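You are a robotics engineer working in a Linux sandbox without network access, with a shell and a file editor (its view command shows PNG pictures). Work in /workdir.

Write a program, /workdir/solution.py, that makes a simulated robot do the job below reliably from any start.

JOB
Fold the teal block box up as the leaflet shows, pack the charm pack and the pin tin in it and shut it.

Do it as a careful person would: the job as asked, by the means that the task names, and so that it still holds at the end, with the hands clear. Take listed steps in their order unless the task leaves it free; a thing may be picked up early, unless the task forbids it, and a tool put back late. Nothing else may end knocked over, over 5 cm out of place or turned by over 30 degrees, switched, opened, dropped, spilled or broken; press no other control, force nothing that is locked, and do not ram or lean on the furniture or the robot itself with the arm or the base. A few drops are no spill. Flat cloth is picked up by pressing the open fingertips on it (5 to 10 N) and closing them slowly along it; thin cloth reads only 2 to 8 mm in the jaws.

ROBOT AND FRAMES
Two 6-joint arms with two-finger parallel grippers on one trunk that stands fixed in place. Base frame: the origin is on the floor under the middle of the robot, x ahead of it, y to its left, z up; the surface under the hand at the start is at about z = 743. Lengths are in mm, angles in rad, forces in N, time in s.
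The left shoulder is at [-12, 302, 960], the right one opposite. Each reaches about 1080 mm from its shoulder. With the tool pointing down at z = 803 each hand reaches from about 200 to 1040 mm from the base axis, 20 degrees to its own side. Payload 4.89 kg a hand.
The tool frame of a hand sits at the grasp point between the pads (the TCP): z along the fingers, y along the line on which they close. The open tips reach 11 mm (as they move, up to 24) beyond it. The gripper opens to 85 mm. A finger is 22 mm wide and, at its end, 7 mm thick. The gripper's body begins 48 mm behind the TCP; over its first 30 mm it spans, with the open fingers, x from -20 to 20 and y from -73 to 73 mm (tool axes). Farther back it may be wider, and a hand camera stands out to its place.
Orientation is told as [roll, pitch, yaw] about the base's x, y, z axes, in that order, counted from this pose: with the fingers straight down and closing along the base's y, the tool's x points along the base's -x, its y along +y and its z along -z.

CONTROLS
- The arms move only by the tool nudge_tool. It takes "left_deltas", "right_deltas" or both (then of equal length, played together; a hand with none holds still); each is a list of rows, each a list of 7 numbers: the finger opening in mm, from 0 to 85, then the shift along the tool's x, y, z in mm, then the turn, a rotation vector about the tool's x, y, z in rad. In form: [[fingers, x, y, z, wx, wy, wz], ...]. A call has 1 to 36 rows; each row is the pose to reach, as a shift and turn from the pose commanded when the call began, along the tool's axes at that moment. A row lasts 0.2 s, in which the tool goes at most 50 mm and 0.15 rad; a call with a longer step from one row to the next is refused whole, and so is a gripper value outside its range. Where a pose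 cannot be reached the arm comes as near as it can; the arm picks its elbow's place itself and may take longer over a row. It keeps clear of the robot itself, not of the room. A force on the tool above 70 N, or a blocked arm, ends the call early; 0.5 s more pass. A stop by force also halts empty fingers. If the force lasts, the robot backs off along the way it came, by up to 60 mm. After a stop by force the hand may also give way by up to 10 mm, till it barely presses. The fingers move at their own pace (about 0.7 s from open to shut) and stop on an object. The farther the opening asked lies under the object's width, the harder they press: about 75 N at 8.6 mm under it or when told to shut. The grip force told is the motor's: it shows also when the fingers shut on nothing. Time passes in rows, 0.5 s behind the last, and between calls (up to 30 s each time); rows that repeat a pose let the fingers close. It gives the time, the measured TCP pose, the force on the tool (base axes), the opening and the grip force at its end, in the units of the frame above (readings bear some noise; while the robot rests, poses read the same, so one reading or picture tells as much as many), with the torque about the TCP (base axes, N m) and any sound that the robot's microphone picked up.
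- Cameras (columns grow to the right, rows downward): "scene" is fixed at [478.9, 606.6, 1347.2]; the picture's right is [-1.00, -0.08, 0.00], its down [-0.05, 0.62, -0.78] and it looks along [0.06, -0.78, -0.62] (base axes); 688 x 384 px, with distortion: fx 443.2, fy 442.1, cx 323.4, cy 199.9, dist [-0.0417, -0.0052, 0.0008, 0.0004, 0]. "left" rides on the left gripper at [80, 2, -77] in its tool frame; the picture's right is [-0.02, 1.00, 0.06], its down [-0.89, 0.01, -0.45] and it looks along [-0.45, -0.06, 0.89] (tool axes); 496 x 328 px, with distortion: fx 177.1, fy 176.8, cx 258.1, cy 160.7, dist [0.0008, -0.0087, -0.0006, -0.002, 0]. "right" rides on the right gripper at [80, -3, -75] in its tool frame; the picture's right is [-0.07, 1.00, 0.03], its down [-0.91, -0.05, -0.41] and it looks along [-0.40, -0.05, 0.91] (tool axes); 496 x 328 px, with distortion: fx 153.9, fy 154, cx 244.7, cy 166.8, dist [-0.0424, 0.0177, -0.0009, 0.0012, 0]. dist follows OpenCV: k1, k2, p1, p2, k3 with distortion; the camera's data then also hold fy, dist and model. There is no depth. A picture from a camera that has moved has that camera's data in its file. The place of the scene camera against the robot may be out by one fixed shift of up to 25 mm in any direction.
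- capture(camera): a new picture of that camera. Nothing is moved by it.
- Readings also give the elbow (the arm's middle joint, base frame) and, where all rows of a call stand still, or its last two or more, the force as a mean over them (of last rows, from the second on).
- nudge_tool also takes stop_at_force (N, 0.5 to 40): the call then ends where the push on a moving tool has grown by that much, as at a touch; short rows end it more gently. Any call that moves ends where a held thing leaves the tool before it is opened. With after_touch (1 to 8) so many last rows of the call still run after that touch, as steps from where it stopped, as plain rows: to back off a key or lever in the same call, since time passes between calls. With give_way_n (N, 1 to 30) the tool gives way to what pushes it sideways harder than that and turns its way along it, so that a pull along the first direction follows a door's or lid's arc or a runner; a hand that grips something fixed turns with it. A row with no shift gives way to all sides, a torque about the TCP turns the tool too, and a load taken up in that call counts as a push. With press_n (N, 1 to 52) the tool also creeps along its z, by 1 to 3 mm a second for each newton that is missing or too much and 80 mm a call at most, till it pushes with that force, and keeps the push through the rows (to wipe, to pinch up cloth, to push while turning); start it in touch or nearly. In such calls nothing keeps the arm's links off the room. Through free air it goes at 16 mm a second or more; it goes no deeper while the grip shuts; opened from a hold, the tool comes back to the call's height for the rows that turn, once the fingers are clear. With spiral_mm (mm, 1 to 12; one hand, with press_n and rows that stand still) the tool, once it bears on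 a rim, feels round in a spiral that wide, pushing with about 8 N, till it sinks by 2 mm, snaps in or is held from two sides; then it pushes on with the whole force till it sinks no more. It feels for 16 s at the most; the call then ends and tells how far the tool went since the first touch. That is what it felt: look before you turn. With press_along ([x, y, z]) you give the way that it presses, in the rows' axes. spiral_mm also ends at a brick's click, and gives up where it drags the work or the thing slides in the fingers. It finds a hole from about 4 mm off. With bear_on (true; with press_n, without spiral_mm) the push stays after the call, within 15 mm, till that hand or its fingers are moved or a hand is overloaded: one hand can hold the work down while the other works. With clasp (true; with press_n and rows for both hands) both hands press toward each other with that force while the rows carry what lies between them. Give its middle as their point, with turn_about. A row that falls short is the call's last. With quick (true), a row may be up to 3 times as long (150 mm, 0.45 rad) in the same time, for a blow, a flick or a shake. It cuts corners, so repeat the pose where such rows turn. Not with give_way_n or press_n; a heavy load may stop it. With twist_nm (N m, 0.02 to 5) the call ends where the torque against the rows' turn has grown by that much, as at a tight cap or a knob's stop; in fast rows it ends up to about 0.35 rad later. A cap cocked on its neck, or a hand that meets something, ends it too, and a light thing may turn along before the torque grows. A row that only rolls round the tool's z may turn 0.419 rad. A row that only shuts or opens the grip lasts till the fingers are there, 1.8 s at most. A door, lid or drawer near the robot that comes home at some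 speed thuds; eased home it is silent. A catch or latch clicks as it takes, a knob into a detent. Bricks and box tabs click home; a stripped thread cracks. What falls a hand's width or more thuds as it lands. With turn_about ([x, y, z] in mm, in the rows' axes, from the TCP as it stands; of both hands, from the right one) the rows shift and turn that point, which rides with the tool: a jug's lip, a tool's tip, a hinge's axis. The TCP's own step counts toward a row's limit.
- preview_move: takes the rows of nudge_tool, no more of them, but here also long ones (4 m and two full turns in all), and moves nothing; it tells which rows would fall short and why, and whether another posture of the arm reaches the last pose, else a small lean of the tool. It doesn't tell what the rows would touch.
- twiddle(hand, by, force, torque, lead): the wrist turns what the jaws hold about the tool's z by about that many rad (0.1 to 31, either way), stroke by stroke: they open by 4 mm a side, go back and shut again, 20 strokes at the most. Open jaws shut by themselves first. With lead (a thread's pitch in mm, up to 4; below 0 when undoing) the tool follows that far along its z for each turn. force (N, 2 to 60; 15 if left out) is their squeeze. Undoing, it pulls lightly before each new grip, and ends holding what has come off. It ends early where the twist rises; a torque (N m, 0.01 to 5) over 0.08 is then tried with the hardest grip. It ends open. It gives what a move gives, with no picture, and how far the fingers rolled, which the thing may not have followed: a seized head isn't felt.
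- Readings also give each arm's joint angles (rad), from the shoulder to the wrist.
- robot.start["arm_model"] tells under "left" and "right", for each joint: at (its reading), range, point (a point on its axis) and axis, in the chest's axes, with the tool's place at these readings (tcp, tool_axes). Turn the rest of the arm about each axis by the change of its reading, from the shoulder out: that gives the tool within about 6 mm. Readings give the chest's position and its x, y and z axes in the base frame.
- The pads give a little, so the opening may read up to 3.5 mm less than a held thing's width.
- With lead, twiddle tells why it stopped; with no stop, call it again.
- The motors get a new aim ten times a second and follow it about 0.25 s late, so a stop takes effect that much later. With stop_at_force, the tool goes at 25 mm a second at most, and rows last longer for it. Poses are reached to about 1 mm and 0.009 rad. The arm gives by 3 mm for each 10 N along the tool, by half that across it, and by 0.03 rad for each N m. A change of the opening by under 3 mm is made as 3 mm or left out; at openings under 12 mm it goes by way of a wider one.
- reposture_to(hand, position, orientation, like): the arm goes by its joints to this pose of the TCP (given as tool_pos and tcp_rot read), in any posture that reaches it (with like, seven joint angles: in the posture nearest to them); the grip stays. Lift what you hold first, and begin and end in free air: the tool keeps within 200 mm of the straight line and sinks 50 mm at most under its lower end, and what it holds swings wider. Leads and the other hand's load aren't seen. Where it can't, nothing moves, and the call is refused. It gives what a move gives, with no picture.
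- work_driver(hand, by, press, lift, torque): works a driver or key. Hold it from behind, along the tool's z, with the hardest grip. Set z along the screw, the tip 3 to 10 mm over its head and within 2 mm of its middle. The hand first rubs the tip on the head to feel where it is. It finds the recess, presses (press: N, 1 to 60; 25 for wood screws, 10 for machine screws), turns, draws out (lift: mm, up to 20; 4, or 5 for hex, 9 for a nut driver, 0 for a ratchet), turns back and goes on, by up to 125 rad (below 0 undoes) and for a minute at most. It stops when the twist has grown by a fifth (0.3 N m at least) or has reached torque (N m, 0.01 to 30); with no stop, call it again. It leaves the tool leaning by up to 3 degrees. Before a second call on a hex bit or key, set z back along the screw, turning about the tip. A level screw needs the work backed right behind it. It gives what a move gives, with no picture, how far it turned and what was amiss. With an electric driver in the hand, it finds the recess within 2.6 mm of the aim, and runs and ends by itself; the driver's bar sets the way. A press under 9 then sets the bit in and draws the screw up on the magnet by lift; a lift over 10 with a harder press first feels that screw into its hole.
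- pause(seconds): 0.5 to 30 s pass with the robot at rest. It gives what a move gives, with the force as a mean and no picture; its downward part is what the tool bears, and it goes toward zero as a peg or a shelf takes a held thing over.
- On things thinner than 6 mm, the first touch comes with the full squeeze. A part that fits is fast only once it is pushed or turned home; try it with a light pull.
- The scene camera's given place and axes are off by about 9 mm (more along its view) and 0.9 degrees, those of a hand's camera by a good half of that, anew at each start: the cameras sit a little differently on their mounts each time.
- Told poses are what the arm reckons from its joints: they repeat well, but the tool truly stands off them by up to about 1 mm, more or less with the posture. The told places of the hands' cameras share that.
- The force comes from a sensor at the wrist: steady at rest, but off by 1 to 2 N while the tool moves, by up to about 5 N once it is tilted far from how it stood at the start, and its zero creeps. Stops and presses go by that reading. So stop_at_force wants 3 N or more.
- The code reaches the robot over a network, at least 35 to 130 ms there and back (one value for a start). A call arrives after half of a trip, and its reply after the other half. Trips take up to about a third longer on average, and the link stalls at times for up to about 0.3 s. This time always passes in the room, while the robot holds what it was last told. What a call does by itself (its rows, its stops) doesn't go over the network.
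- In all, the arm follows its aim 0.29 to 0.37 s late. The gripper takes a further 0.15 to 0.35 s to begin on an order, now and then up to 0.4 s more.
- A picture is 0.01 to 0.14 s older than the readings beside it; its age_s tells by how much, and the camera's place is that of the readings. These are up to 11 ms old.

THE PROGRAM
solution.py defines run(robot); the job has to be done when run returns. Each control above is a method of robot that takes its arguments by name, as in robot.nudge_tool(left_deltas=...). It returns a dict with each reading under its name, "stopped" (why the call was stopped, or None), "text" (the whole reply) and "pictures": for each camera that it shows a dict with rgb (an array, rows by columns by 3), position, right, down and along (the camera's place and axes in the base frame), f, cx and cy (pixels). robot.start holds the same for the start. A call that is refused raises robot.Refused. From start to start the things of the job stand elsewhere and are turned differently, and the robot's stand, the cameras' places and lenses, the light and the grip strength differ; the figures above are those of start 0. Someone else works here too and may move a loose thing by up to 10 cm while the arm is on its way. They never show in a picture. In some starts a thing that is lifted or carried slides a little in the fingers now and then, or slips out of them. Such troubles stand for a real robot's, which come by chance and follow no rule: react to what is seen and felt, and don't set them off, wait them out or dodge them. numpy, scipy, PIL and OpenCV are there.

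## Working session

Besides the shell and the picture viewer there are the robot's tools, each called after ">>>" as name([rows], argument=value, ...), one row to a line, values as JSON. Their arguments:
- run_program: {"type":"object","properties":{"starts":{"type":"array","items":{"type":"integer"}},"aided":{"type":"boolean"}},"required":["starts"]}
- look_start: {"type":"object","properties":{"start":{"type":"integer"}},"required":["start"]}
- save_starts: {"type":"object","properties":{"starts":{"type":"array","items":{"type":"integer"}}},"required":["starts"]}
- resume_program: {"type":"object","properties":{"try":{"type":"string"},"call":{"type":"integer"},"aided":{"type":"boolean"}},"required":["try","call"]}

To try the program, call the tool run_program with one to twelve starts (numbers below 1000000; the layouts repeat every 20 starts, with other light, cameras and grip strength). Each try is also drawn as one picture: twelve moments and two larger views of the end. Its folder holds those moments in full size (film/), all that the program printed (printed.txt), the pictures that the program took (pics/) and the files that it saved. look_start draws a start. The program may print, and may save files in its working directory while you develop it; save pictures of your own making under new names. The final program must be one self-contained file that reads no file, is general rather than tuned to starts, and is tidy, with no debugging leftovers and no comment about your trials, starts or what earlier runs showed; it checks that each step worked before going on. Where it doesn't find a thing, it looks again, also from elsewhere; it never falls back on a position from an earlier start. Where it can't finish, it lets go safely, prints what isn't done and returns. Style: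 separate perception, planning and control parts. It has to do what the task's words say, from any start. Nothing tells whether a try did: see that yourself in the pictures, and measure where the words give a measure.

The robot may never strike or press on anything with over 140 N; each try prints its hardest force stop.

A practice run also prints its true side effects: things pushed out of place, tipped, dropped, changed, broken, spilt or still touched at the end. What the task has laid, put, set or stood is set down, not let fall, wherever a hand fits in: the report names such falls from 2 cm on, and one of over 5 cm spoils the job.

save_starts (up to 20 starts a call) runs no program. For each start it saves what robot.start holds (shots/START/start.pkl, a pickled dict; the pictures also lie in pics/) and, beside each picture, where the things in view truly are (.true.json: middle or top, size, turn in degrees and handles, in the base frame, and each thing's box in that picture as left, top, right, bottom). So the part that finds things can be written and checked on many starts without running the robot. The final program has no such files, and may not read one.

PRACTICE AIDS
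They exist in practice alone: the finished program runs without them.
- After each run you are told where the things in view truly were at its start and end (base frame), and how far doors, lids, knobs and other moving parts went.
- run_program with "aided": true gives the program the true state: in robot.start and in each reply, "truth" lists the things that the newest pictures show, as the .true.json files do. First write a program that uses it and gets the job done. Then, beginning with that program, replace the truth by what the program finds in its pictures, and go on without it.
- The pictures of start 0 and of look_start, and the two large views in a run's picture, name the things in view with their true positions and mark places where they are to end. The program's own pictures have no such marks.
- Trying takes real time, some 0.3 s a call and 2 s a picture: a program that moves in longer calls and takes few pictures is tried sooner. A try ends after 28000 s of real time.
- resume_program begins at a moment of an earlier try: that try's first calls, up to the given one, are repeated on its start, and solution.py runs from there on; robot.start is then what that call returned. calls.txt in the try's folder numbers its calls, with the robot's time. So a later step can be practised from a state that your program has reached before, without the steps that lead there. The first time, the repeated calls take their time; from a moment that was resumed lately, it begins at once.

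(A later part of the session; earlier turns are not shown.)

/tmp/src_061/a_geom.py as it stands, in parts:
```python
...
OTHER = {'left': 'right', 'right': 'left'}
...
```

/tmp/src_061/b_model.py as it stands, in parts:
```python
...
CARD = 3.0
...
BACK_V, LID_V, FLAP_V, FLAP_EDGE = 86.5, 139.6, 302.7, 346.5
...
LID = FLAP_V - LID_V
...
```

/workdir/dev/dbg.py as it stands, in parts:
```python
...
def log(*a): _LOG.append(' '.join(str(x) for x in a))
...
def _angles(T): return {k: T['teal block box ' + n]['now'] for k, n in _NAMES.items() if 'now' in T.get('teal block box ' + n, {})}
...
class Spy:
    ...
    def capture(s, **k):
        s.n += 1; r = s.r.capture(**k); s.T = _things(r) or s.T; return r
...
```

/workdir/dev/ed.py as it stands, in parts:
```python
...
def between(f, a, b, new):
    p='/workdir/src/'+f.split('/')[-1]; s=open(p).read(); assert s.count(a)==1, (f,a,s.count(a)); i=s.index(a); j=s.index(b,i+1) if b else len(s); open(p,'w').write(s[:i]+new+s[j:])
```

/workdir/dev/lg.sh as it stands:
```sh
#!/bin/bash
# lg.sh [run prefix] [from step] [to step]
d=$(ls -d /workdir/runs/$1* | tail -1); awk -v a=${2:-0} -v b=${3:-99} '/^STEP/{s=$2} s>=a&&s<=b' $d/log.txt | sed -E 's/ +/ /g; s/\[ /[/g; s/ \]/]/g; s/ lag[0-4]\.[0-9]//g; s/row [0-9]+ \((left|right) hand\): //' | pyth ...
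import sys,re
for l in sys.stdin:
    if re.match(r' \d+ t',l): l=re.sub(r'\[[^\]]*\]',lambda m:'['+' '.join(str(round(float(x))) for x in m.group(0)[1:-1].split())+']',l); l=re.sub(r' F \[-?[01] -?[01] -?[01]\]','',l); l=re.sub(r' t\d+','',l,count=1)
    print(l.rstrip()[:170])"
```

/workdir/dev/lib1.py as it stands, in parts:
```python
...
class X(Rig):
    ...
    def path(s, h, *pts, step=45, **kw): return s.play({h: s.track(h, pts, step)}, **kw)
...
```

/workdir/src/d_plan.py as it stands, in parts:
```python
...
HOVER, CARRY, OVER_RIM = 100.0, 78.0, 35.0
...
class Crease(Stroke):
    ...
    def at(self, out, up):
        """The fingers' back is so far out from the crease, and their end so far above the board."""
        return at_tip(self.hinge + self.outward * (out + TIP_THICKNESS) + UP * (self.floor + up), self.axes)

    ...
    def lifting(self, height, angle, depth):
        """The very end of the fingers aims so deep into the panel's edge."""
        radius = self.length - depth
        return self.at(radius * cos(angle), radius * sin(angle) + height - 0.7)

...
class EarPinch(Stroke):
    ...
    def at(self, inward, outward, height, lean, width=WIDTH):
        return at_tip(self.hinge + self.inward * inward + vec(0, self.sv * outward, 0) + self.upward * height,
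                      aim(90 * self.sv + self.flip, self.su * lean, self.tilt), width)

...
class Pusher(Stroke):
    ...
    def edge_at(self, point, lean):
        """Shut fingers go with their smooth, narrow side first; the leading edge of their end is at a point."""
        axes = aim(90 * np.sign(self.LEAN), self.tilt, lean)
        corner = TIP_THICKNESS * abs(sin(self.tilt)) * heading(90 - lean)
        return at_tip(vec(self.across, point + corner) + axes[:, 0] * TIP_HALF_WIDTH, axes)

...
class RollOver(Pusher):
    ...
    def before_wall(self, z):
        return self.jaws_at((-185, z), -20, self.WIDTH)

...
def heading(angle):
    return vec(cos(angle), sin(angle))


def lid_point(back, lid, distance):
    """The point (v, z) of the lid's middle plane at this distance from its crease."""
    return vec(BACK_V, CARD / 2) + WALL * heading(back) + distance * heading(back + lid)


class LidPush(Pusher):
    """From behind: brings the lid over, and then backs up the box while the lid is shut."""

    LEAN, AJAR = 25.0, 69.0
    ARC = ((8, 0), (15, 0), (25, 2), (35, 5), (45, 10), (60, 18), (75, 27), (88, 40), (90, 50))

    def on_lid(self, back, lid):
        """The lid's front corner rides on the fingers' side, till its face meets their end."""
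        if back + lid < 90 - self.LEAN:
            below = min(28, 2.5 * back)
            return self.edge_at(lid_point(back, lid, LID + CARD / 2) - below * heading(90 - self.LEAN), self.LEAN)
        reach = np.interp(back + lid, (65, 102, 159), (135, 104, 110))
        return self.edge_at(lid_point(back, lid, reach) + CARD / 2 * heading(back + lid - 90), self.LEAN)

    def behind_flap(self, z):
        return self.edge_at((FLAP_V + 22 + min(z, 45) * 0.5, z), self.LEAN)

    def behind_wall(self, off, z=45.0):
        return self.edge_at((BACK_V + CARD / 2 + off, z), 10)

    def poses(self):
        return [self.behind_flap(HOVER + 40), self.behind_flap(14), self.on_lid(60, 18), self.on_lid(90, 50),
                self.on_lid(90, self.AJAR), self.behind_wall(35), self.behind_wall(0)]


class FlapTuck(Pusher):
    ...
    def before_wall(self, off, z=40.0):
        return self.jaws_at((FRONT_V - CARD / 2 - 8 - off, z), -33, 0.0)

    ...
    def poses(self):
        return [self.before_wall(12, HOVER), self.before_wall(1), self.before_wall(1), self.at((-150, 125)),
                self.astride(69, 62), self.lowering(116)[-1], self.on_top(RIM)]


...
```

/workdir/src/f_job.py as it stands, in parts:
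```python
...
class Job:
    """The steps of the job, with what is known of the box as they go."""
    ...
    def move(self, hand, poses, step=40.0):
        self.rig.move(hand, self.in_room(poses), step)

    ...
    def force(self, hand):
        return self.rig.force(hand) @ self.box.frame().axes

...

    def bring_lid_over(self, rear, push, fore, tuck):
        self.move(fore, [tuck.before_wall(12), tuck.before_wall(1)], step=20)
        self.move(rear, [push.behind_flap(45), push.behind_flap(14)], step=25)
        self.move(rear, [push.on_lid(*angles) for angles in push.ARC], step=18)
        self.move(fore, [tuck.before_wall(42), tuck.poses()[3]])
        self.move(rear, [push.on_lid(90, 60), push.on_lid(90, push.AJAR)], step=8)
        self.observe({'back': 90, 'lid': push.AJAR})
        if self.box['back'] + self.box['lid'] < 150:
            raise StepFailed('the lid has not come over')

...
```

>>> resume_program(try="061_start315", call=373, aided=true)

```text
start 315: the program ran to its end; ended at 567 s after 39 calls; force stops 0; side effects: none; picture: runs/062_start315/film.png
truly, at the start (base frame, mm): teal block box middle [511.0, 192.0, 743.0], turned 2.0 degrees; charm pack middle [510.0, -233.0, 751.0], turned 3.0 degrees; teal block box inside top [511.0, 194.0, 744.0], turned 2.0 degrees; pin tin middle [701.0, -90.0, 753.0], turned -110.0 degrees; teal block box right back ear middle [614.0, 309.0, 743.0], turned to 0.0 degrees (shut 90.0, open 0.0); teal block box right lid wing middle [599.0, 421.0, 743.0], turned to 0.0 degrees (shut 90.0, open 0.0); teal block box right side middle [619.0, 197.0, 743.0], turned to -0.0 degrees (shut 90.0, open 0.0); teal block box back wall middle [506.0, 305.0, 743.0], turned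 to -0.0 degrees (shut 90.0, open 0.0); teal block box lid middle [502.0, 413.0, 743.0], turned to -0.0 degrees (shut 90.0, open 0.0); purple-edged project board middle [556.0, 120.0, 737.0], turned -78.0 degrees; teal block box right front ear middle [623.0, 84.0, 743.0], turned to -0.0 degrees (shut 90.0, open 0.0); block box leaflet middle [877.0, 111.0, 865.0], turned -84.0 degrees; teal block box lid flap middle [497.0, 517.0, 743.0], turned to -0.0 degrees (shut 90.0, open 0.0); teal block box left back ear middle [398.0, 300.0, 743.0], turned to 0.0 degrees (shut 90.0, open 0.0); teal block box left lid wing middle [404.0, 413.0, 743.0], turned to 0.0 degrees (shut 90.0, open 0.0); teal block box inner wall middle [518.0, 20.0, 743.0], turned to 0.0 degrees (shut 90.0, open 0.0)
truly, at the end (base frame, mm): teal block box middle [507.0, 191.0, 743.0], turned 3.0 degrees; charm pack middle [507.0, 157.0, 754.0], turned 2.0 degrees; teal block box inside top [506.0, 192.0, 744.0], turned 3.0 degrees; pin tin middle [506.0, 221.0, 756.0], turned -78.0 degrees; teal block box wall top middle [511.0, 107.0, 796.0], turned to 93.1 degrees (shut 90.0, open 0.0); teal block box front wall middle [511.0, 104.0, 770.0], turned to 89.5 degrees (shut 90.0, open 0.0); teal block box inner wall middle [510.0, 111.0, 769.0], turned to 86.1 degrees (shut 90.0, open 0.0); purple-edged project board middle [562.0, 121.0, 737.0], turned -78.0 degrees; teal block box lid flap middle [492.0, 494.0, 798.0], turned to 70.7 degrees (shut 90.0, open 0.0); teal block box right side middle [588.0, 194.0, 770.0], turned to 89.8 degrees (shut 90.0, open 0.0); teal block box left side middle [425.0, 187.0, 770.0], turned to 89.8 degrees (shut 90.0, open 0.0); teal block box left lid wing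 middle [422.0, 407.0, 784.0], turned to 97.2 degrees (shut 90.0, open 0.0); teal block box lid middle [496.0, 410.0, 763.0], turned to 1.9 degrees (shut 90.0, open 0.0); teal block box right lid wing middle [570.0, 414.0, 784.0], turned to 97.2 degrees (shut 90.0, open 0.0); teal block box back wall middle [501.0, 303.0, 746.0], turned to 7.3 degrees (shut 90.0, open 0.0); teal block box right back ear middle [555.0, 277.0, 770.0], turned to 87.5 degrees (shut 90.0, open 0.0)
truly, parts that move: teal block box right back ear turns from 90 (shut) to 0 (open) degrees: 0 at the start, -78.9 to 166.8 on the way, 87.5 at the end; teal block box right lid wing turns from 90 (shut) to 0 (open) degrees: 0 at the start, 0 to 172 on the way, 97.2 at the end; teal block box right side turns from 90 (shut) to 0 (open) degrees: -0 at the start, -0 to 162 on the way, 89.8 at the end; teal block box back wall turns from 90 (shut) to 0 (open) degrees: -0 at the start, -1 to 88.7 on the way, 7.3 at the end; teal block box lid turns from 90 (shut) to 0 (open) degrees: -0 at the start, -0.3 to 13.4 on the way, 1.9 at the end; teal block box right front ear turns from 90 (shut) to 0 (open) degrees: -0 at the start, -78.9 to 167.5 on the way, 89.6 at the end; teal block box lid flap turns from 90 (shut) to 0 (open) degrees: -0 at the start, -0 to 133.7 on the way, 70.7 at the end; teal block box left back ear turns from 90 (shut) to 0 (open) degrees: 0 at the start, -78.8 to 167.6 on the way, 87.6 at the end
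t=567 calls=412 real=40
```

```bash
cd /workdir && bash dev/lg.sh 062 | sed -E 's/ (wt|iw|lfe|rfe|rbe|llw|rlw) [0-9]+\/[0-9]+//g' | cut -c1-130
```

```text
STEP 14 shut the box call 374
 375 l23 [0 357 136] F [0 -2 1] r23 [1 -108 99] fw=90 wt=93 iw=86 lf=51 ls=90 llw=97 lfe=90 rs=90 rlw=97 rfe=90
 match 0.68 cpu 0.5
 OBS 378 err [-0.6 2.2 -0.1] 0.8 lf 56/51
 379 r5 [1 -97 40] lbe=88 rbe=88
 380 l6 [0 341 9] F [-1 -2 0]
 381 l3 [0 306 10] F [0 7 1] lf=97
 at err [-1.1 6.5 -0.1] 0.7 lf 56/98
[0.1 -7. 2.2] 0
 385 l1 [0 302 14] F [0 8 1] l=3 lf=116
 at err [-1.3 7.3 -0.1] 0.8 lf 56/116
[0.4 -8.8 2.4] 0
 389 l1 [0 297 30] F [0 8 1] l=8 lf=125
 at err [-1.3 7.3 -0.1] 0.8 l 0/8 lf 56/125
[0.4 -9.1 2.4] 0
 393 l2 [0 291 50] F [-1 9 3] l=13 lf=134
 at err [-1.3 7.5 -0.1] 0.8 l 0/13 lf 56/134
[-0.1 -9.4 2.6] 0
 397 l2 [0 280 69] bw=10 l=4 lf=123
 at err [-1.2 4.2 -0.1] 0.7 bw 3/10 l 0/4 lf 56/123
[-0.2 -3.4 0.8] 0
 401 l2 [0 268 89] bw=16 lf=127
 at err [-1.2 4.2 -0.1] 0.7 bw 3/16 l 0/5 lf 56/127
[-0.4 -3. 0.8] 0
 405 l2 [0 254 108] bw=20 l=5 lf=124
 at err [-1. 3.1 -0.1] 0.7 bw 3/20 l 0/5 lf 56/124
[-0.3 -2.3 0.6] 0
 409 l3 [0 216 144] F [0 -2 0] bw=7 l=2 lf=71
 at err [-1.2 2.8 -0.1] 0.8 bw 3/7 lf 56/71
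[-0.4 -0.8 -0.1] 0
```

```bash
cd /workdir && python3 - <<'E'
import sys,re; sys.path.insert(0,'dev'); from ed import *
sub('d_plan.py','''    def behind_flap(self, z):
        return self.edge_at((FLAP_V + 22 + min(z, 45) * 0.5, z), self.LEAN)
''','''    def behind_flap(self, z):
        return self.edge_at((FLAP_V + 45, z), self.LEAN)

    def get_under(self):
        """Nearly upright, the fingers get below the crease of the flap even where the lid lies low."""
        return [self.edge_at((FLAP_V + off, z), lean)
                for off, z, lean in ((40, 12, 6), (36, 3.8, 6), (-5, 3.8, 6), (-11, 11, self.LEAN))]
''')
sub('d_plan.py','self.behind_flap(HOVER + 40), self.behind_flap(14), self.on_lid(60, 18), self.on_lid(90, 50),\n                self.on_lid(90, self.AJAR)','self.behind_flap(HOVER + 40), self.behind_flap(45), self.get_under()[1], self.on_lid(60, 18),\n                self.on_lid(90, 50), self.on_lid(90, self.AJAR)')
sub('d_plan.py','self.before_wall(12, HOVER), self.before_wall(1), self.before_wall(1), self.at((-150, 125)),','self.before_wall(12, HOVER), *[self.before_wall(1)] * 3, self.at((-150, 125)),')
sub('d_plan.py','ARC = ((8, 0), (15, 0), (25, 2)','ARC = ((11, 0), (17, 0), (25, 2)')
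sub('f_job.py','''        self.move(rear, [push.behind_flap(45), push.behind_flap(14)], step=25)
''','''        self.move(rear, [push.behind_flap(45)], step=25)
        self.move(rear, push.get_under(), step=10)
''')
E
python3 dev/build.py from=061_start315:14
```

```text
resume 061_start315 call 373
```

>>> resume_program(try="061_start315", call=373, aided=true)

```text
start 315: the program ran to its end; ended at 694 s after 101 calls; force stops 0; side effects: none; picture: runs/063_start315/film.png
truly, at the start (base frame, mm): teal block box middle [511.0, 192.0, 743.0], turned 2.0 degrees; charm pack middle [510.0, -233.0, 751.0], turned 3.0 degrees; teal block box inside top [511.0, 194.0, 744.0], turned 2.0 degrees; pin tin middle [701.0, -90.0, 753.0], turned -110.0 degrees; teal block box right back ear middle [614.0, 309.0, 743.0], turned to 0.0 degrees (shut 90.0, open 0.0); teal block box right lid wing middle [599.0, 421.0, 743.0], turned to 0.0 degrees (shut 90.0, open 0.0); teal block box right side middle [619.0, 197.0, 743.0], turned to -0.0 degrees (shut 90.0, open 0.0); teal block box back wall middle [506.0, 305.0, 743.0], turned to -0.0 degrees (shut 90.0, open 0.0); teal block box lid middle [502.0, 413.0, 743.0], turned to -0.0 degrees (shut 90.0, open 0.0); purple-edged project board middle [556.0, 120.0, 737.0], turned -78.0 degrees; teal block box right front ear middle [623.0, 84.0, 743.0], turned to -0.0 degrees (shut 90.0, open 0.0); block box leaflet middle [877.0, 111.0, 865.0], turned -84.0 degrees; teal block box lid flap middle [497.0, 517.0, 743.0], turned to -0.0 degrees (shut 90.0, open 0.0); teal block box left back ear middle [398.0, 300.0, 743.0], turned to 0.0 degrees (shut 90.0, open 0.0); teal block box left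 lid wing middle [404.0, 413.0, 743.0], turned to 0.0 degrees (shut 90.0, open 0.0); teal block box inner wall middle [518.0, 20.0, 743.0], turned to 0.0 degrees (shut 90.0, open 0.0)
truly, at the end (base frame, mm): teal block box middle [517.0, 61.0, 743.0], turned 3.0 degrees; charm pack middle [516.0, 36.0, 754.0], turned 2.0 degrees; teal block box inside top [517.0, 62.0, 744.0], turned 3.0 degrees; pin tin middle [516.0, 104.0, 756.0], turned -77.0 degrees; teal block box lid flap middle [512.0, 149.0, 933.0], turned to 55.2 degrees (shut 90.0, open 0.0); teal block box wall top middle [521.0, -23.0, 796.0], turned to 93.7 degrees (shut 90.0, open 0.0); teal block box lid middle [510.0, 182.0, 843.0], turned to 78.0 degrees (shut 90.0, open 0.0); teal block box left lid wing middle [437.0, 158.0, 843.0], turned to 97.1 degrees (shut 90.0, open 0.0); teal block box right lid wing middle [585.0, 166.0, 843.0], turned to 97.2 degrees (shut 90.0, open 0.0); teal block box left side middle [435.0, 56.0, 770.0], turned to 89.8 degrees (shut 90.0, open 0.0); teal block box inner wall middle [521.0, -19.0, 769.0], turned to 85.5 degrees (shut 90.0, open 0.0); teal block box right side middle [598.0, 65.0, 770.0], turned to 89.8 degrees (shut 90.0, open 0.0); teal block box front wall middle [522.0, -26.0, 770.0], turned to 89.5 degrees (shut 90.0, open 0.0); teal block box left back ear middle [460.0, 134.0, 769.0], turned to 102.8 degrees (shut 90.0, open 0.0); teal block box right back ear middle [565.0, 140.0, 769.0], turned to 102.8 degrees (shut 90.0, open 0.0); teal block box right front ear middle [574.0, -20.0, 770.0], turned to 89.6 degrees (shut 90.0, open 0.0)
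truly, parts that move: teal block box right back ear turns from 90 (shut) to 0 (open) degrees: 0 at the start, 0 to 172 on the way, 102.8 at the end; teal block box right lid wing turns from 90 (shut) to 0 (open) degrees: 0 at the start, 0 to 107.1 on the way, 97.2 at the end; teal block box right side turns from 90 (shut) to 0 (open) degrees: -0 at the start, -0 to 89.8 on the way, 89.8 at the end; teal block box back wall turns from 90 (shut) to 0 (open) degrees: -0 at the start, -0 to 47.2 on the way, 25 at the end; teal block box lid turns from 90 (shut) to 0 (open) degrees: -0 at the start, -0 to 125.8 on the way, 78 at the end; teal block box right front ear turns from 90 (shut) to 0 (open) degrees: -0 at the start, -0 to 89.6 on the way, 89.6 at the end; teal block box lid flap turns from 90 (shut) to 0 (open) degrees: -0 at the start, -0 to 104.4 on the way, 55.2 at the end; teal block box left back ear turns from 90 (shut) to 0 (open) degrees: 0 at the start, 0 to 172 on the way, 102.8 at the end
step 14 failed: the lid does not stay down
step 14 failed: the lid does not stay down
step 14 failed: the box does not look as it should
step 14 failed: the box does not look as it should
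step 14 failed: the box does not look as it should
GAVE UP shut the box
t=694 calls=474 real=230
```

```bash
cd /workdir && bash dev/lg.sh 063 | sed -E 's/ (wt|iw|lfe|rfe|rbe|llw|rlw) [0-9]+\/[0-9]+//g' | cut -c1-130
```

```text
STEP 14 shut the box call 374
 375 l23 [-1 357 136] F [0 -2 1] r23 [1 -108 100] fw=90 wt=93 iw=86 lf=51 ls=90 llw=97 lbe=88 rs=90 rlw=97 rbe=88
 match 0.68 cpu 0.5
 OBS 378 err [-0.5 2.4 -0.1] 0.8 lf 55/51
 379 r5 [1 -97 40]
 380 l4 [0 358 41] F [0 -2 1]
 381 l12 [0 306 8] F [0 11 1] l=3 lf=73
 382 l26 [0 15 121] F [0 -2 1] l=108 lf=52 llw=107 lbe=162 rlw=107 rbe=162
 383 r4 [1 -97 40]
 384 l6 [0 -5 92] F [0 -2 1] l=113 lbe=170 rbe=170
 match 0.51 cpu 0.8
 OBS 387 err [-0.5 1.8 -0.1] 0.6 l 82/114 lf 58/52 lbe 89/170
 388 r5 [0 -71 123] w42.3/42 g0 bw=47 llw=105 rlw=106
 389 r4 [0 -71 101] w42.3/42 g0
 390 l8 [0 110 44] bw=37 l=108 lf=68 lbe=165 rbe=165
 391 l3 [0 99 44] F [0 2 1] bw=32 l=110 lf=78
 392 r11 [1 -46 89] F [0 -2 3] w42.3/42 g0 bw=15 l=124 lf=94
 393 r9 [0 -57 68] F [0 -2 2] w42.3/42 g0 bw=24 l=126 lbe=170 rbe=170
 394 r4 [1 -73 64] F [0 -1 2] w72.5/72 g0 lf=89
 395 r9 [1 -73 31] F [-2 -2 1] w72.5/72 g0 bw=30 lf=104 lbe=172 rbe=172
 396 l3 [0 129 118] bw=28 l=118 lf=69 llw=104 lbe=167 rlw=104
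 397 r4 [0 -72 131] w72.5/72 g0 bw=22 l=83 lf=56 llw=97 lbe=103 rlw=97 rbe=103
 398 l22 [-46 160 156] r22 [7 -166 156] l=78
 match 0.56 cpu 0.8
 OBS 401 err [0.3 1. -0.1] -0.0 bw 54/22 l 44/78
FAILED the lid does not stay down
 402 l2 [-47 152 166]
 403 r2 [6 -174 166]
 match 0.60 cpu 0.9
 OBS 406 err [1.1 1.5 -0.1] -0.6 bw 29/22 l 70/78 lf 62/56 lbe 100/103
 407 l25 [-1 358 135] F [0 -3 1] r25 [0 -108 100]
 match 0.67 cpu 0.8
 OBS 410 err [-0.2 0.9 -0.1] -0.0 bw 29/22 l 71/78 lf 62/56 lbe 100/103
 411 r5 [-1 -97 40]
 412 l4 [-1 357 40] F [0 -2 1]
 413 l12 [-1 301 6] F [0 -2 0]
 414 l26 [0 15 121] F [0 -2 1] bw=45 l=99 llw=105 lbe=164 rlw=105 rbe=164
 415 r4 [0 -97 40]
 416 l6 [1 -6 91] F [-1 -2 1] bw=46 l=112 lbe=171 rbe=171
 match 0.55 cpu 0.9
 OBS 419 err [0.6 2.1 -0.1] 0.3 l 81/112 lf 63/56 lbe 100/171
 420 r5 [-1 -72 123] w41.5/42 g0
 421 r4 [0 -71 102] w41.5/42 g0
 422 l8 [0 109 42] bw=18 l=89 llw=97 lbe=103 rlw=97 rbe=103
 423 l2 [0 99 43]
 424 r11 [-1 -46 89] w41.5/42 g0
 425 r9 [0 -57 68] w41.5/42 g0 l=87
 426 r4 [0 -72 64] w72.5/72 g0
 427 r9 [0 -73 38] lag7.8 F [-3 0 17] w72.8/72 g1 l=79
 428 l3 [0 129 118] l=77
 429 r4 [0 -73 131] w72.5/72 g0
 430 l22 [-44 159 155] r22 [5 -166 156]
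 match 0.53 cpu 0.8
 OBS 433 err [0.4 46.7 -0.1] -1.8 bw 77/19 l 26/77
FAILED the lid does not stay down
 434 l2 [-50 166 166]
 435 r2 [8 -158 166]
 match 0.54 cpu 0.8
 OBS 438 err [0.3 46.7 -0.1] -1.4 bw 77/19 l 25/77
 439 l25 [0 358 135] F [0 -2 0] r25 [1 -108 100]
 match 0.47 cpu 0.8
 OBS 442 err [-0.1 38.7 -0.1] 0.1 l 40/77
 443 r5 [1 -97 40]
 444 l4 [-1 358 40] F [0 -2 1]
 445 l12 [-1 303 7] F [0 -2 0]
 446 l26 [0 16 121] F [0 -2 1] l=85 lbe=108 rbe=108
 447 r4 [0 -97 40] lbe=105 rbe=105
 448 l6 [0 -5 91] F [0 -1 2] bw=26
 match 0.26 cpu 0.8
 OBS 451 err [-0.9 123.3 -0.1] -0.2 bw 90/26 l 69/85
FAILED the box does not look as it should
 452 l2 [0 -5 110] F [0 -2 0] l=82 lbe=103 rbe=103
 453 r3 [1 -97 110]
 match 0.31 cpu 0.8
 OBS 456 err [-1. 123.4 -0.1] -0.3 bw 90/25 l 69/82
 457 l14 [0 358 135] F [0 -2 0] r14 [0 -108 101] l=78 rfe=90
 match 0.29 cpu 0.8
 OBS 460 err [-0.9 123.4 -0.1] -0.4 l 69/78
FAILED the box does not look as it should
 461 l2 [0 358 145] F [0 -2 0]
 462 r2 [0 -108 111]
 match 0.32 cpu 0.8
 OBS 465 err [-0.9 123.4 -0.1] -0.4 l 69/78
 466 l2 [0 358 136] F [0 -2 1] r2 [0 -108 100]
 match 0.29 cpu 0.8
 OBS 469 err [-0.9 123.4 -0.1] -0.4 l 69/78
FAILED the box does not look as it should
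 470 l2 [0 358 146] F [0 -2 0]
 471 r2 [0 -108 110]
 match 0.28 cpu 0.8
 OBS 474 err [-0.9 123.4 -0.1] -0.4 l 69/78
END err [-0.9 123.4 -0.1] -0.4 l 69/78
```

```bash
cd /workdir && python3 - <<'E'
import sys,re; sys.path.insert(0,'dev'); from ed import *
between('d_plan.py','    def get_under(self):\n        """Nearly upright','    def behind_wall(','''    def lifting(self, angle, depth):
        """The fingers' end is so far under the front corner of the lid, straight at this angle.

        They begin nearly upright, to get below that corner even where it lies low.
        """
        return self.edge_at(lid_point(angle, 0, LID + CARD / 2 - depth), min(self.LEAN, 10 * angle))

''')
sub('d_plan.py','self.get_under()[1]','self.lifting(self.RISE[0], -35)')
sub('d_plan.py','''    ARC = ((11, 0), (17, 0), (25, 2), (35, 5),''','''    RISE = (0.6, 0.6, 0.6, 0.6, 1.5, 2.5, 2.5, 5, 9, 14, 20, 26)
    ARC = ((35, 5),''')
sub('d_plan.py','''            below = min(28, 2.5 * back)
            return self.edge_at(lid_point(back, lid, LID + CARD / 2) - below * heading''','''            return self.edge_at(lid_point(back, lid, LID + CARD / 2) - 28 * heading''')
sub('f_job.py','''        self.move(rear, [push.behind_flap(45)], step=25)
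        self.move(rear, push.get_under(), step=10)
''','''        self.lift_lid(rear, push)
''')
sub('f_job.py','''    def bring_lid_over(''','''    def lift_lid(self, hand, push):
        """Takes the lid up by its corner with a light push; a hard one would fold it before the back wall rises."""
        self.move(hand, [push.behind_flap(45)] + [push.lifting(push.RISE[0], -35)] * 2, step=20)
        free, depth = self.force(hand), -1.0
        for angle in push.RISE:
            self.move(hand, [push.lifting(angle, depth)], step=15)
            along_lid = (self.force(hand) - free)[1:] @ heading(angle)
            depth = min(depth + np.clip(4.5 - along_lid, -4, 3.5), 13 + angle / 3)

    def bring_lid_over(''')
E
cat > dev/x1.py <<'E'
_mv=Job.move
def _m(self,hand,poses,step=40.):
    _mv(self,hand,poses,step)
    if step==15: self.rig.robot.capture(camera=OTHER[hand]); A=_angles(self.rig.robot.T); log('      ',A.get('back'),A.get('lid'),A.get('flap'))
Job.move=_m
E
python3 dev/build.py from=061_start315:14 extra=x1.py
```

```text
resume 061_start315 call 373
```

>>> resume_program(try="061_start315", call=373, aided=true)

```text
start 315: the program ran to its end; ended at 723 s after 170 calls; force stops 0; side effects: none; picture: runs/064_start315/film.png
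truly, at the start (base frame, mm): teal block box middle [511.0, 192.0, 743.0], turned 2.0 degrees; charm pack middle [510.0, -233.0, 751.0], turned 3.0 degrees; teal block box inside top [511.0, 194.0, 744.0], turned 2.0 degrees; pin tin middle [701.0, -90.0, 753.0], turned -110.0 degrees; teal block box right back ear middle [614.0, 309.0, 743.0], turned to 0.0 degrees (shut 90.0, open 0.0); teal block box right lid wing middle [599.0, 421.0, 743.0], turned to 0.0 degrees (shut 90.0, open 0.0); teal block box right side middle [619.0, 197.0, 743.0], turned to -0.0 degrees (shut 90.0, open 0.0); teal block box back wall middle [506.0, 305.0, 743.0], turned to -0.0 degrees (shut 90.0, open 0.0); teal block box lid middle [502.0, 413.0, 743.0], turned to -0.0 degrees (shut 90.0, open 0.0); purple-edged project board middle [556.0, 120.0, 737.0], turned -78.0 degrees; teal block box right front ear middle [623.0, 84.0, 743.0], turned to -0.0 degrees (shut 90.0, open 0.0); block box leaflet middle [877.0, 111.0, 865.0], turned -84.0 degrees; teal block box lid flap middle [497.0, 517.0, 743.0], turned to -0.0 degrees (shut 90.0, open 0.0); teal block box left back ear middle [398.0, 300.0, 743.0], turned to 0.0 degrees (shut 90.0, open 0.0); teal block box left lid wing middle [404.0, 413.0, 743.0], turned to 0.0 degrees (shut 90.0, open 0.0); teal block box inner wall middle [518.0, 20.0, 743.0], turned to 0.0 degrees (shut 90.0, open 0.0)
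truly, at the end (base frame, mm): teal block box middle [515.0, 53.0, 743.0], turned 2.0 degrees; charm pack middle [515.0, 28.0, 754.0], turned 2.0 degrees; teal block box inside top [515.0, 55.0, 744.0], turned 2.0 degrees; pin tin middle [515.0, 97.0, 756.0], turned -78.0 degrees; teal block box lid flap middle [512.0, 144.0, 933.0], turned to 55.7 degrees (shut 90.0, open 0.0); teal block box wall top middle [519.0, -30.0, 796.0], turned to 93.7 degrees (shut 90.0, open 0.0); teal block box lid middle [510.0, 176.0, 843.0], turned to 77.6 degrees (shut 90.0, open 0.0); teal block box left lid wing middle [437.0, 152.0, 843.0], turned to 97.1 degrees (shut 90.0, open 0.0); teal block box right lid wing middle [585.0, 158.0, 843.0], turned to 97.2 degrees (shut 90.0, open 0.0); teal block box left side middle [434.0, 50.0, 770.0], turned to 89.8 degrees (shut 90.0, open 0.0); teal block box right side middle [597.0, 56.0, 770.0], turned to 89.8 degrees (shut 90.0, open 0.0); teal block box inner wall middle [519.0, -27.0, 769.0], turned to 85.5 degrees (shut 90.0, open 0.0); teal block box left back ear middle [459.0, 127.0, 770.0], turned to 102.8 degrees (shut 90.0, open 0.0); teal block box front wall middle [519.0, -34.0, 770.0], turned to 89.5 degrees (shut 90.0, open 0.0); teal block box right back ear middle [565.0, 132.0, 770.0], turned to 102.8 degrees (shut 90.0, open 0.0); teal block box right front ear middle [571.0, -28.0, 770.0], turned to 89.6 degrees (shut 90.0, open 0.0)
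truly, parts that move: teal block box right back ear turns from 90 (shut) to 0 (open) degrees: 0 at the start, 0 to 172 on the way, 102.8 at the end; teal block box right lid wing turns from 90 (shut) to 0 (open) degrees: 0 at the start, 0 to 107.1 on the way, 97.2 at the end; teal block box right side turns from 90 (shut) to 0 (open) degrees: -0 at the start, -0 to 89.8 on the way, 89.8 at the end; teal block box back wall turns from 90 (shut) to 0 (open) degrees: -0 at the start, -0 to 46.8 on the way, 24.8 at the end; teal block box lid turns from 90 (shut) to 0 (open) degrees: -0 at the start, -0 to 125.8 on the way, 77.6 at the end; teal block box right front ear turns from 90 (shut) to 0 (open) degrees: -0 at the start, -0 to 89.6 on the way, 89.6 at the end; teal block box lid flap turns from 90 (shut) to 0 (open) degrees: -0 at the start, -0 to 103.1 on the way, 55.7 at the end; teal block box left back ear turns from 90 (shut) to 0 (open) degrees: 0 at the start, 0 to 172 on the way, 102.8 at the end
step 14 failed: the lid does not stay down
step 14 failed: the lid does not stay down
step 14 failed: the box does not look as it should
step 14 failed: the box does not look as it should
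step 14 failed: the box does not look as it should
GAVE UP shut the box
t=722 calls=543 real=283
```

```bash
cd /workdir && bash dev/lg.sh 064 | sed -E 's/ (wt|iw|lfe|rfe|rbe|llw|rlw) [0-9]+\/[0-9]+//g' | cut -c1-130 | head -50
```

```text
STEP 14 shut the box call 374
 375 l23 [0 358 136] F [0 -2 1] r23 [1 -108 100] fw=90 wt=93 iw=86 lf=51 ls=90 llw=97 lbe=88 rs=90 rlw=97 rbe=88
 match 0.69 cpu 0.5
 OBS 378 err [-0.6 2.3 -0.1] 0.8 lf 56/51
 379 r5 [1 -97 40]
 380 l9 [0 350 3]
 381 l3 [0 316 3] lf=82
 None 0.1 81.6
 383 l1 [0 313 3] lf=86
 None 0.0 85.5
 385 l1 [0 311 3] F [0 2 0] lf=87
 None 0.0 87.2
 387 l1 [0 310 4] F [-1 6 2]
 None -0.0 87.6
 389 l2 [0 311 5] lf=77
 None 0.9 77.4
 391 l2 [0 308 7] F [0 5 0] lf=66
 None 1.4 66.3
 393 l1 [0 308 7] F [0 5 0]
 None 1.4 66.3
 395 l1 [0 308 16] F [0 3 0] lf=64
 None 1.4 63.7
 397 l1 [0 305 31] F [0 6 1] l=3 lf=62
 None 2.9 62.2
 399 l2 [0 303 49] F [0 3 1] lf=57
 None 3.1 56.7
 401 l2 [0 296 70] F [0 4 2] l=6
 None 5.8 56.7
 403 l2 [0 287 91] F [0 5 4]
 None 7.3 56.7
 405 l20 [-1 15 122] F [0 -2 1] l=108 lf=52 llw=107 lbe=162 rlw=107 rbe=162
 406 r4 [1 -97 40]
 407 l6 [0 -6 92] l=114 lbe=170 rbe=170
 match 0.56 cpu 0.9
 OBS 410 err [0.2 1.6 -0.1] 0.4 l 82/114 lf 57/52 lbe 89/171
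 411 r5 [1 -71 123] w42.3/42 g0 bw=46 llw=105 rlw=105
 412 r4 [0 -71 102] w42.3/42 g0
 413 l8 [0 109 44] bw=36 l=107 lf=72 lbe=165 rbe=165
 414 l3 [0 99 44] F [0 2 1] bw=32 lf=80
 415 r11 [0 -46 89] F [0 -3 2] w42.3/42 g0 bw=16 l=121 lf=99
 416 r9 [0 -57 68] F [-1 -2 1] w42.3/42 g0 bw=23 l=126 lf=92 lbe=170 rbe=170
 417 r4 [0 -73 63] w71.9/72 g0 lf=89
 418 r9 [1 -73 31] F [-1 -2 2] w71.6/72 g0 bw=29 lf=103 lbe=172 rbe=172
 419 l3 [-1 128 119] bw=23 l=122 lf=72 lbe=168
 420 r4 [0 -72 131] w71.6/72 g0 bw=21 l=80 lf=56 llw=97 lbe=102 rlw=97 rbe=102
 421 l22 [-46 160 157] r22 [6 -166 156] l=78
 match 0.61 cpu 0.8
 OBS 424 err [0.8 2.8 -0.1] -0.3 bw 30/21 l 70/78 lf 50/56
FAILED the lid does not stay down
 425 l2 [-48 158 166]
```

```bash
cd /workdir && wc -l src/*.py && diff -r /tmp/src_061 src | head -300
```

```text
   78 src/a_geom.py
  235 src/b_model.py
  302 src/c_percept.py
  679 src/d_plan.py
  146 src/e_control.py
  447 src/f_job.py
 1887 total
diff -r /tmp/src_061/d_plan.py src/d_plan.py
275c275,276
<     ARC = ((8, 0), (15, 0), (25, 2), (35, 5), (45, 10), (60, 18), (75, 27), (88, 40), (90, 50))
---
>     RISE = (0.6, 0.6, 0.6, 0.6, 1.5, 2.5, 2.5, 5, 9, 14, 20, 26)
>     ARC = ((35, 5), (45, 10), (60, 18), (75, 27), (88, 40), (90, 50))
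280,281c281
<             below = min(28, 2.5 * back)
<             return self.edge_at(lid_point(back, lid, LID + CARD / 2) - below * heading(90 - self.LEAN), self.LEAN)
---
>             return self.edge_at(lid_point(back, lid, LID + CARD / 2) - 28 * heading(90 - self.LEAN), self.LEAN)
286c286,293
<         return self.edge_at((FLAP_V + 22 + min(z, 45) * 0.5, z), self.LEAN)
---
>         return self.edge_at((FLAP_V + 45, z), self.LEAN)
> 
>     def lifting(self, angle, depth):
>         """The fingers' end is so far under the front corner of the lid, straight at this angle.
> 
>         They begin nearly upright, to get below that corner even where it lies low.
>         """
>         return self.edge_at(lid_point(angle, 0, LID + CARD / 2 - depth), min(self.LEAN, 10 * angle))
292,293c299,300
<         return [self.behind_flap(HOVER + 40), self.behind_flap(14), self.on_lid(60, 18), self.on_lid(90, 50),
<                 self.on_lid(90, self.AJAR), self.behind_wall(35), self.behind_wall(0)]
---
>         return [self.behind_flap(HOVER + 40), self.behind_flap(45), self.lifting(self.RISE[0], -35), self.on_lid(60, 18),
>                 self.on_lid(90, 50), self.on_lid(90, self.AJAR), self.behind_wall(35), self.behind_wall(0)]
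325c332
<         return [self.before_wall(12, HOVER), self.before_wall(1), self.before_wall(1), self.at((-150, 125)),
---
>         return [self.before_wall(12, HOVER), *[self.before_wall(1)] * 3, self.at((-150, 125)),
341c348
<             for across, flip, tilt in product((0, -12, 12, -45, 45), (0, 180), (0, -8, 8, -15, 15))]
---
>             for across, flip, tilt in product((0, -12, 12, -45, 45), (0, 180), (0, -8, 8, -15, 15, -21, 21, -27, 27))]
375a383,386
> class NoPlan(StepFailed):
>     """The planner finds no way to do something within its margins."""
> 
> 
383a395,402
>         self.caution = 1.0    # the share that is kept of the margins to the joints' stops and between the arms
> 
>     @property
>     def arm_gap(self):
>         return self.ARM_GAP * self.caution
> 
>     def reaches(self, hand, pose, margin=1.0):
>         return self.arms[hand].reaches(pose, margin * self.caution)
395c414
<         return self.arms[hand].reaches(pose) and self.room_gap(self.arms[hand].balls(pose)) > 0
---
>         return self.reaches(hand, pose) and self.room_gap(self.arms[hand].balls(pose)) > 0
400c419
<         return (all(arm.reaches(pose, margin) for pose in path)
---
>         return (all(self.reaches(hand, pose, margin) for pose in path)
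440c459
<             if self.arms[hand].reaches(pose):
---
>             if self.reaches(hand, pose):
469c488
<                 if gap(balls, swept) > self.ARM_GAP / 2 and gap(balls, card) > self.CARD_GAP / 2:
---
>                 if gap(balls, swept) > self.arm_gap / 2 and gap(balls, card) > self.CARD_GAP / 2:
480,481c499,500
<                         and gap(self.arms[other].balls(pose), swept) > self.ARM_GAP
<                         and gap(self.arms[other].balls(above), waiting) > self.ARM_GAP
---
>                         and gap(self.arms[other].balls(pose), swept) > self.arm_gap
>                         and gap(self.arms[other].balls(above), waiting) > self.arm_gap
485c504
<             raise StepFailed('no hand can reach it')
---
>             raise NoPlan('no hand can reach it')
493c512
<             if np.linalg.norm(pose.origin - held.origin) > 75 and self.arms[other].reaches(pose):
---
>             if np.linalg.norm(pose.origin - held.origin) > 75 and self.reaches(other, pose):
496c515
<             if all(gap(self.arms[other].balls(stop), balls) > self.ARM_GAP and self.fits(other, stop)
---
>             if all(gap(self.arms[other].balls(stop), balls) > self.arm_gap and self.fits(other, stop)
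519c538
<             if all(min(gap(a, b) - self.ARM_GAP / 2, self.room_gap(a), self.room_gap(b)) > 0 for a, b in pairs):
---
>             if all(min(gap(a, b) - self.arm_gap / 2, self.room_gap(a), self.room_gap(b)) > 0 for a, b in pairs):
521c540
<         raise StepFailed('the hands cannot reach both ends of the box')
---
>         raise NoPlan('the hands cannot reach both ends of the box')
530c549
<         return all(self.fits(hand, stop) and gap(self.arms[hand].balls(stop), other_arm) > 2 * self.ARM_GAP
---
>         return all(self.fits(hand, stop) and gap(self.arms[hand].balls(stop), other_arm) > 2 * self.arm_gap
577c596
<             raise StepFailed('no hand can reach it')
---
>             raise NoPlan('no hand can reach it')
604c623
<         wanted = vec(self.ARM_GAP, [3 * self.CARD_GAP] * len(tracks), [0] * len(tracks))
---
>         wanted = vec(self.arm_gap, [3 * self.CARD_GAP] * len(tracks), [0] * len(tracks))
608c627
<                 if not self.arms[hand].reaches(pose, margin=0.5):
---
>                 if not self.reaches(hand, pose, margin=0.5):
629c648
<             if all(arm.reaches(pose) for pose in detour):
---
>             if all(self.reaches(hand, pose) for pose in detour):
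638c657
<             raise StepFailed('the arms would be in the way of each other')
---
>             raise NoPlan('the arms would be in the way of each other')
658c677
<         raise StepFailed('there is no clear way for the arms')
---
>         raise NoPlan('there is no clear way for the arms')
diff -r /tmp/src_061/e_control.py src/e_control.py
6c6
<     ROWS, ROW_TURN = 36, 0.14
---
>     ROWS, ROW_STEP, ROW_TURN = 36, 45.0, 0.14
57,59c57,59
<         done = false_alarms = 0
<         while done < min(map(len, tracks.values())):
<             stopped = self.nudge({hand: track[done:done + self.ROWS] for hand, track in tracks.items()}, **options)
---
>         false_alarms = 0
>         while all(tracks.values()):
>             stopped = self.nudge({hand: track[:self.ROWS] for hand, track in tracks.items()}, **options)
62c62,63
<                 done, false_alarms = done + int(lost[1]) - 1, false_alarms + 1
---
>                 tracks = self.lines({hand: track[int(lost[1]) - 1:] for hand, track in tracks.items()}, self.ROW_STEP)
>                 false_alarms += 1
66c67
<                 done += self.ROWS
---
>                 tracks = {hand: track[self.ROWS:] for hand, track in tracks.items()}
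81c82
<     def move_hands(self, paths, step=45.0):
---
>     def move_hands(self, paths, step=ROW_STEP):
diff -r /tmp/src_061/f_job.py src/f_job.py
4c4
< TRIES = 3
---
> ATTEMPTS, TRIES = 5, 3    # at a whole step, and at getting a hand to a thing
10c10,11
< LIFTS = ((15, 6), (19, 2.5), (23, 4))    # the push, and how far beside the edge the fingers feel for the board
---
> # The push on an edge, how far beside it the fingers feel for the board, and their height where there is none.
> LIFTS = ((15, 6, -2), (19, 2.5, 0.3), (23, 4, -0.7))
181,183c182,184
<     def lift_edge(self, hand, stroke):
<         """Drags a flat panel's edge up by friction, so far that it will stay ajar."""
<         for force, beside in LIFTS:
---
>     def lift_edge(self, hand, stroke, ajar):
>         """Drags a flat panel's edge up by friction, so far that it will stay ajar by this angle."""
>         for force, beside, height in LIFTS:
185,186c186,188
<             free, height = self.force(hand), -2.0
<             if self.feel(hand, [stroke.at(stroke.length + beside, -3.5)], 3, step=1):
---
>             free = self.force(hand)
>             self.feel(hand, [stroke.at(stroke.length + beside, -3.5)], 3, step=1)
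>             if self.tip(hand)[2] - stroke.floor > -2:
188,189c190
<             else:
<                 self.move(hand, [stroke.at(stroke.length + beside, height)])
---
>             self.move(hand, [stroke.at(stroke.length + beside, height)])
195a197,198
>             if self.box[stroke.panel] > ajar:
>                 return
204c207
<             self.lift_edge(hand, stroke)
---
>             self.lift_edge(hand, stroke, 13)
248,250d250
<         self.move(hand, stroke.rolling(), step=6)
<         self.pinch_walls(hand)
<         self.box = self.box.changed(TRAY)
251a252,254
>             self.move(hand, stroke.rolling(), step=6)
>             self.pinch_walls(hand)
>             self.box = self.box.changed(TRAY)
254,256c257
<             self.rig.set_width(hand, 24.0)
<         self.rig.rise(OTHER[hand], OVER_RIM + 15)
<         self.rig.set_width(hand, stroke.WIDTH)
---
>             self.rig.set_width(hand, stroke.WIDTH)
269c270
<             self.lift_edge(hand, stroke.opener)
---
>             self.lift_edge(hand, stroke.opener, 18)
298a300,301
>         self.rig.set_width(hand, 24.0)
>         self.rig.rise(OTHER[hand], OVER_RIM + 15)
388a392,400
>     def lift_lid(self, hand, push):
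>         """Takes the lid up by its corner with a light push; a hard one would fold it before the back wall rises."""
>         self.move(hand, [push.behind_flap(45)] + [push.lifting(push.RISE[0], -35)] * 2, step=20)
>         free, depth = self.force(hand), -1.0
>         for angle in push.RISE:
>             self.move(hand, [push.lifting(angle, depth)], step=15)
>             along_lid = (self.force(hand) - free)[1:] @ heading(angle)
>             depth = min(depth + np.clip(4.5 - along_lid, -4, 3.5), 13 + angle / 3)
> 
391c403
<         self.move(rear, [push.behind_flap(45), push.behind_flap(14)], step=25)
---
>         self.lift_lid(rear, push)
413,414c425,426
<     job.doubts = ()
<     for _ in range(TRIES):
---
>     job.doubts, job.planner.caution = (), 1.0
>     for _ in range(ATTEMPTS):
418a431,432
>         if isinstance(reason, NoPlan):
>             job.planner.caution *= 0.6
```

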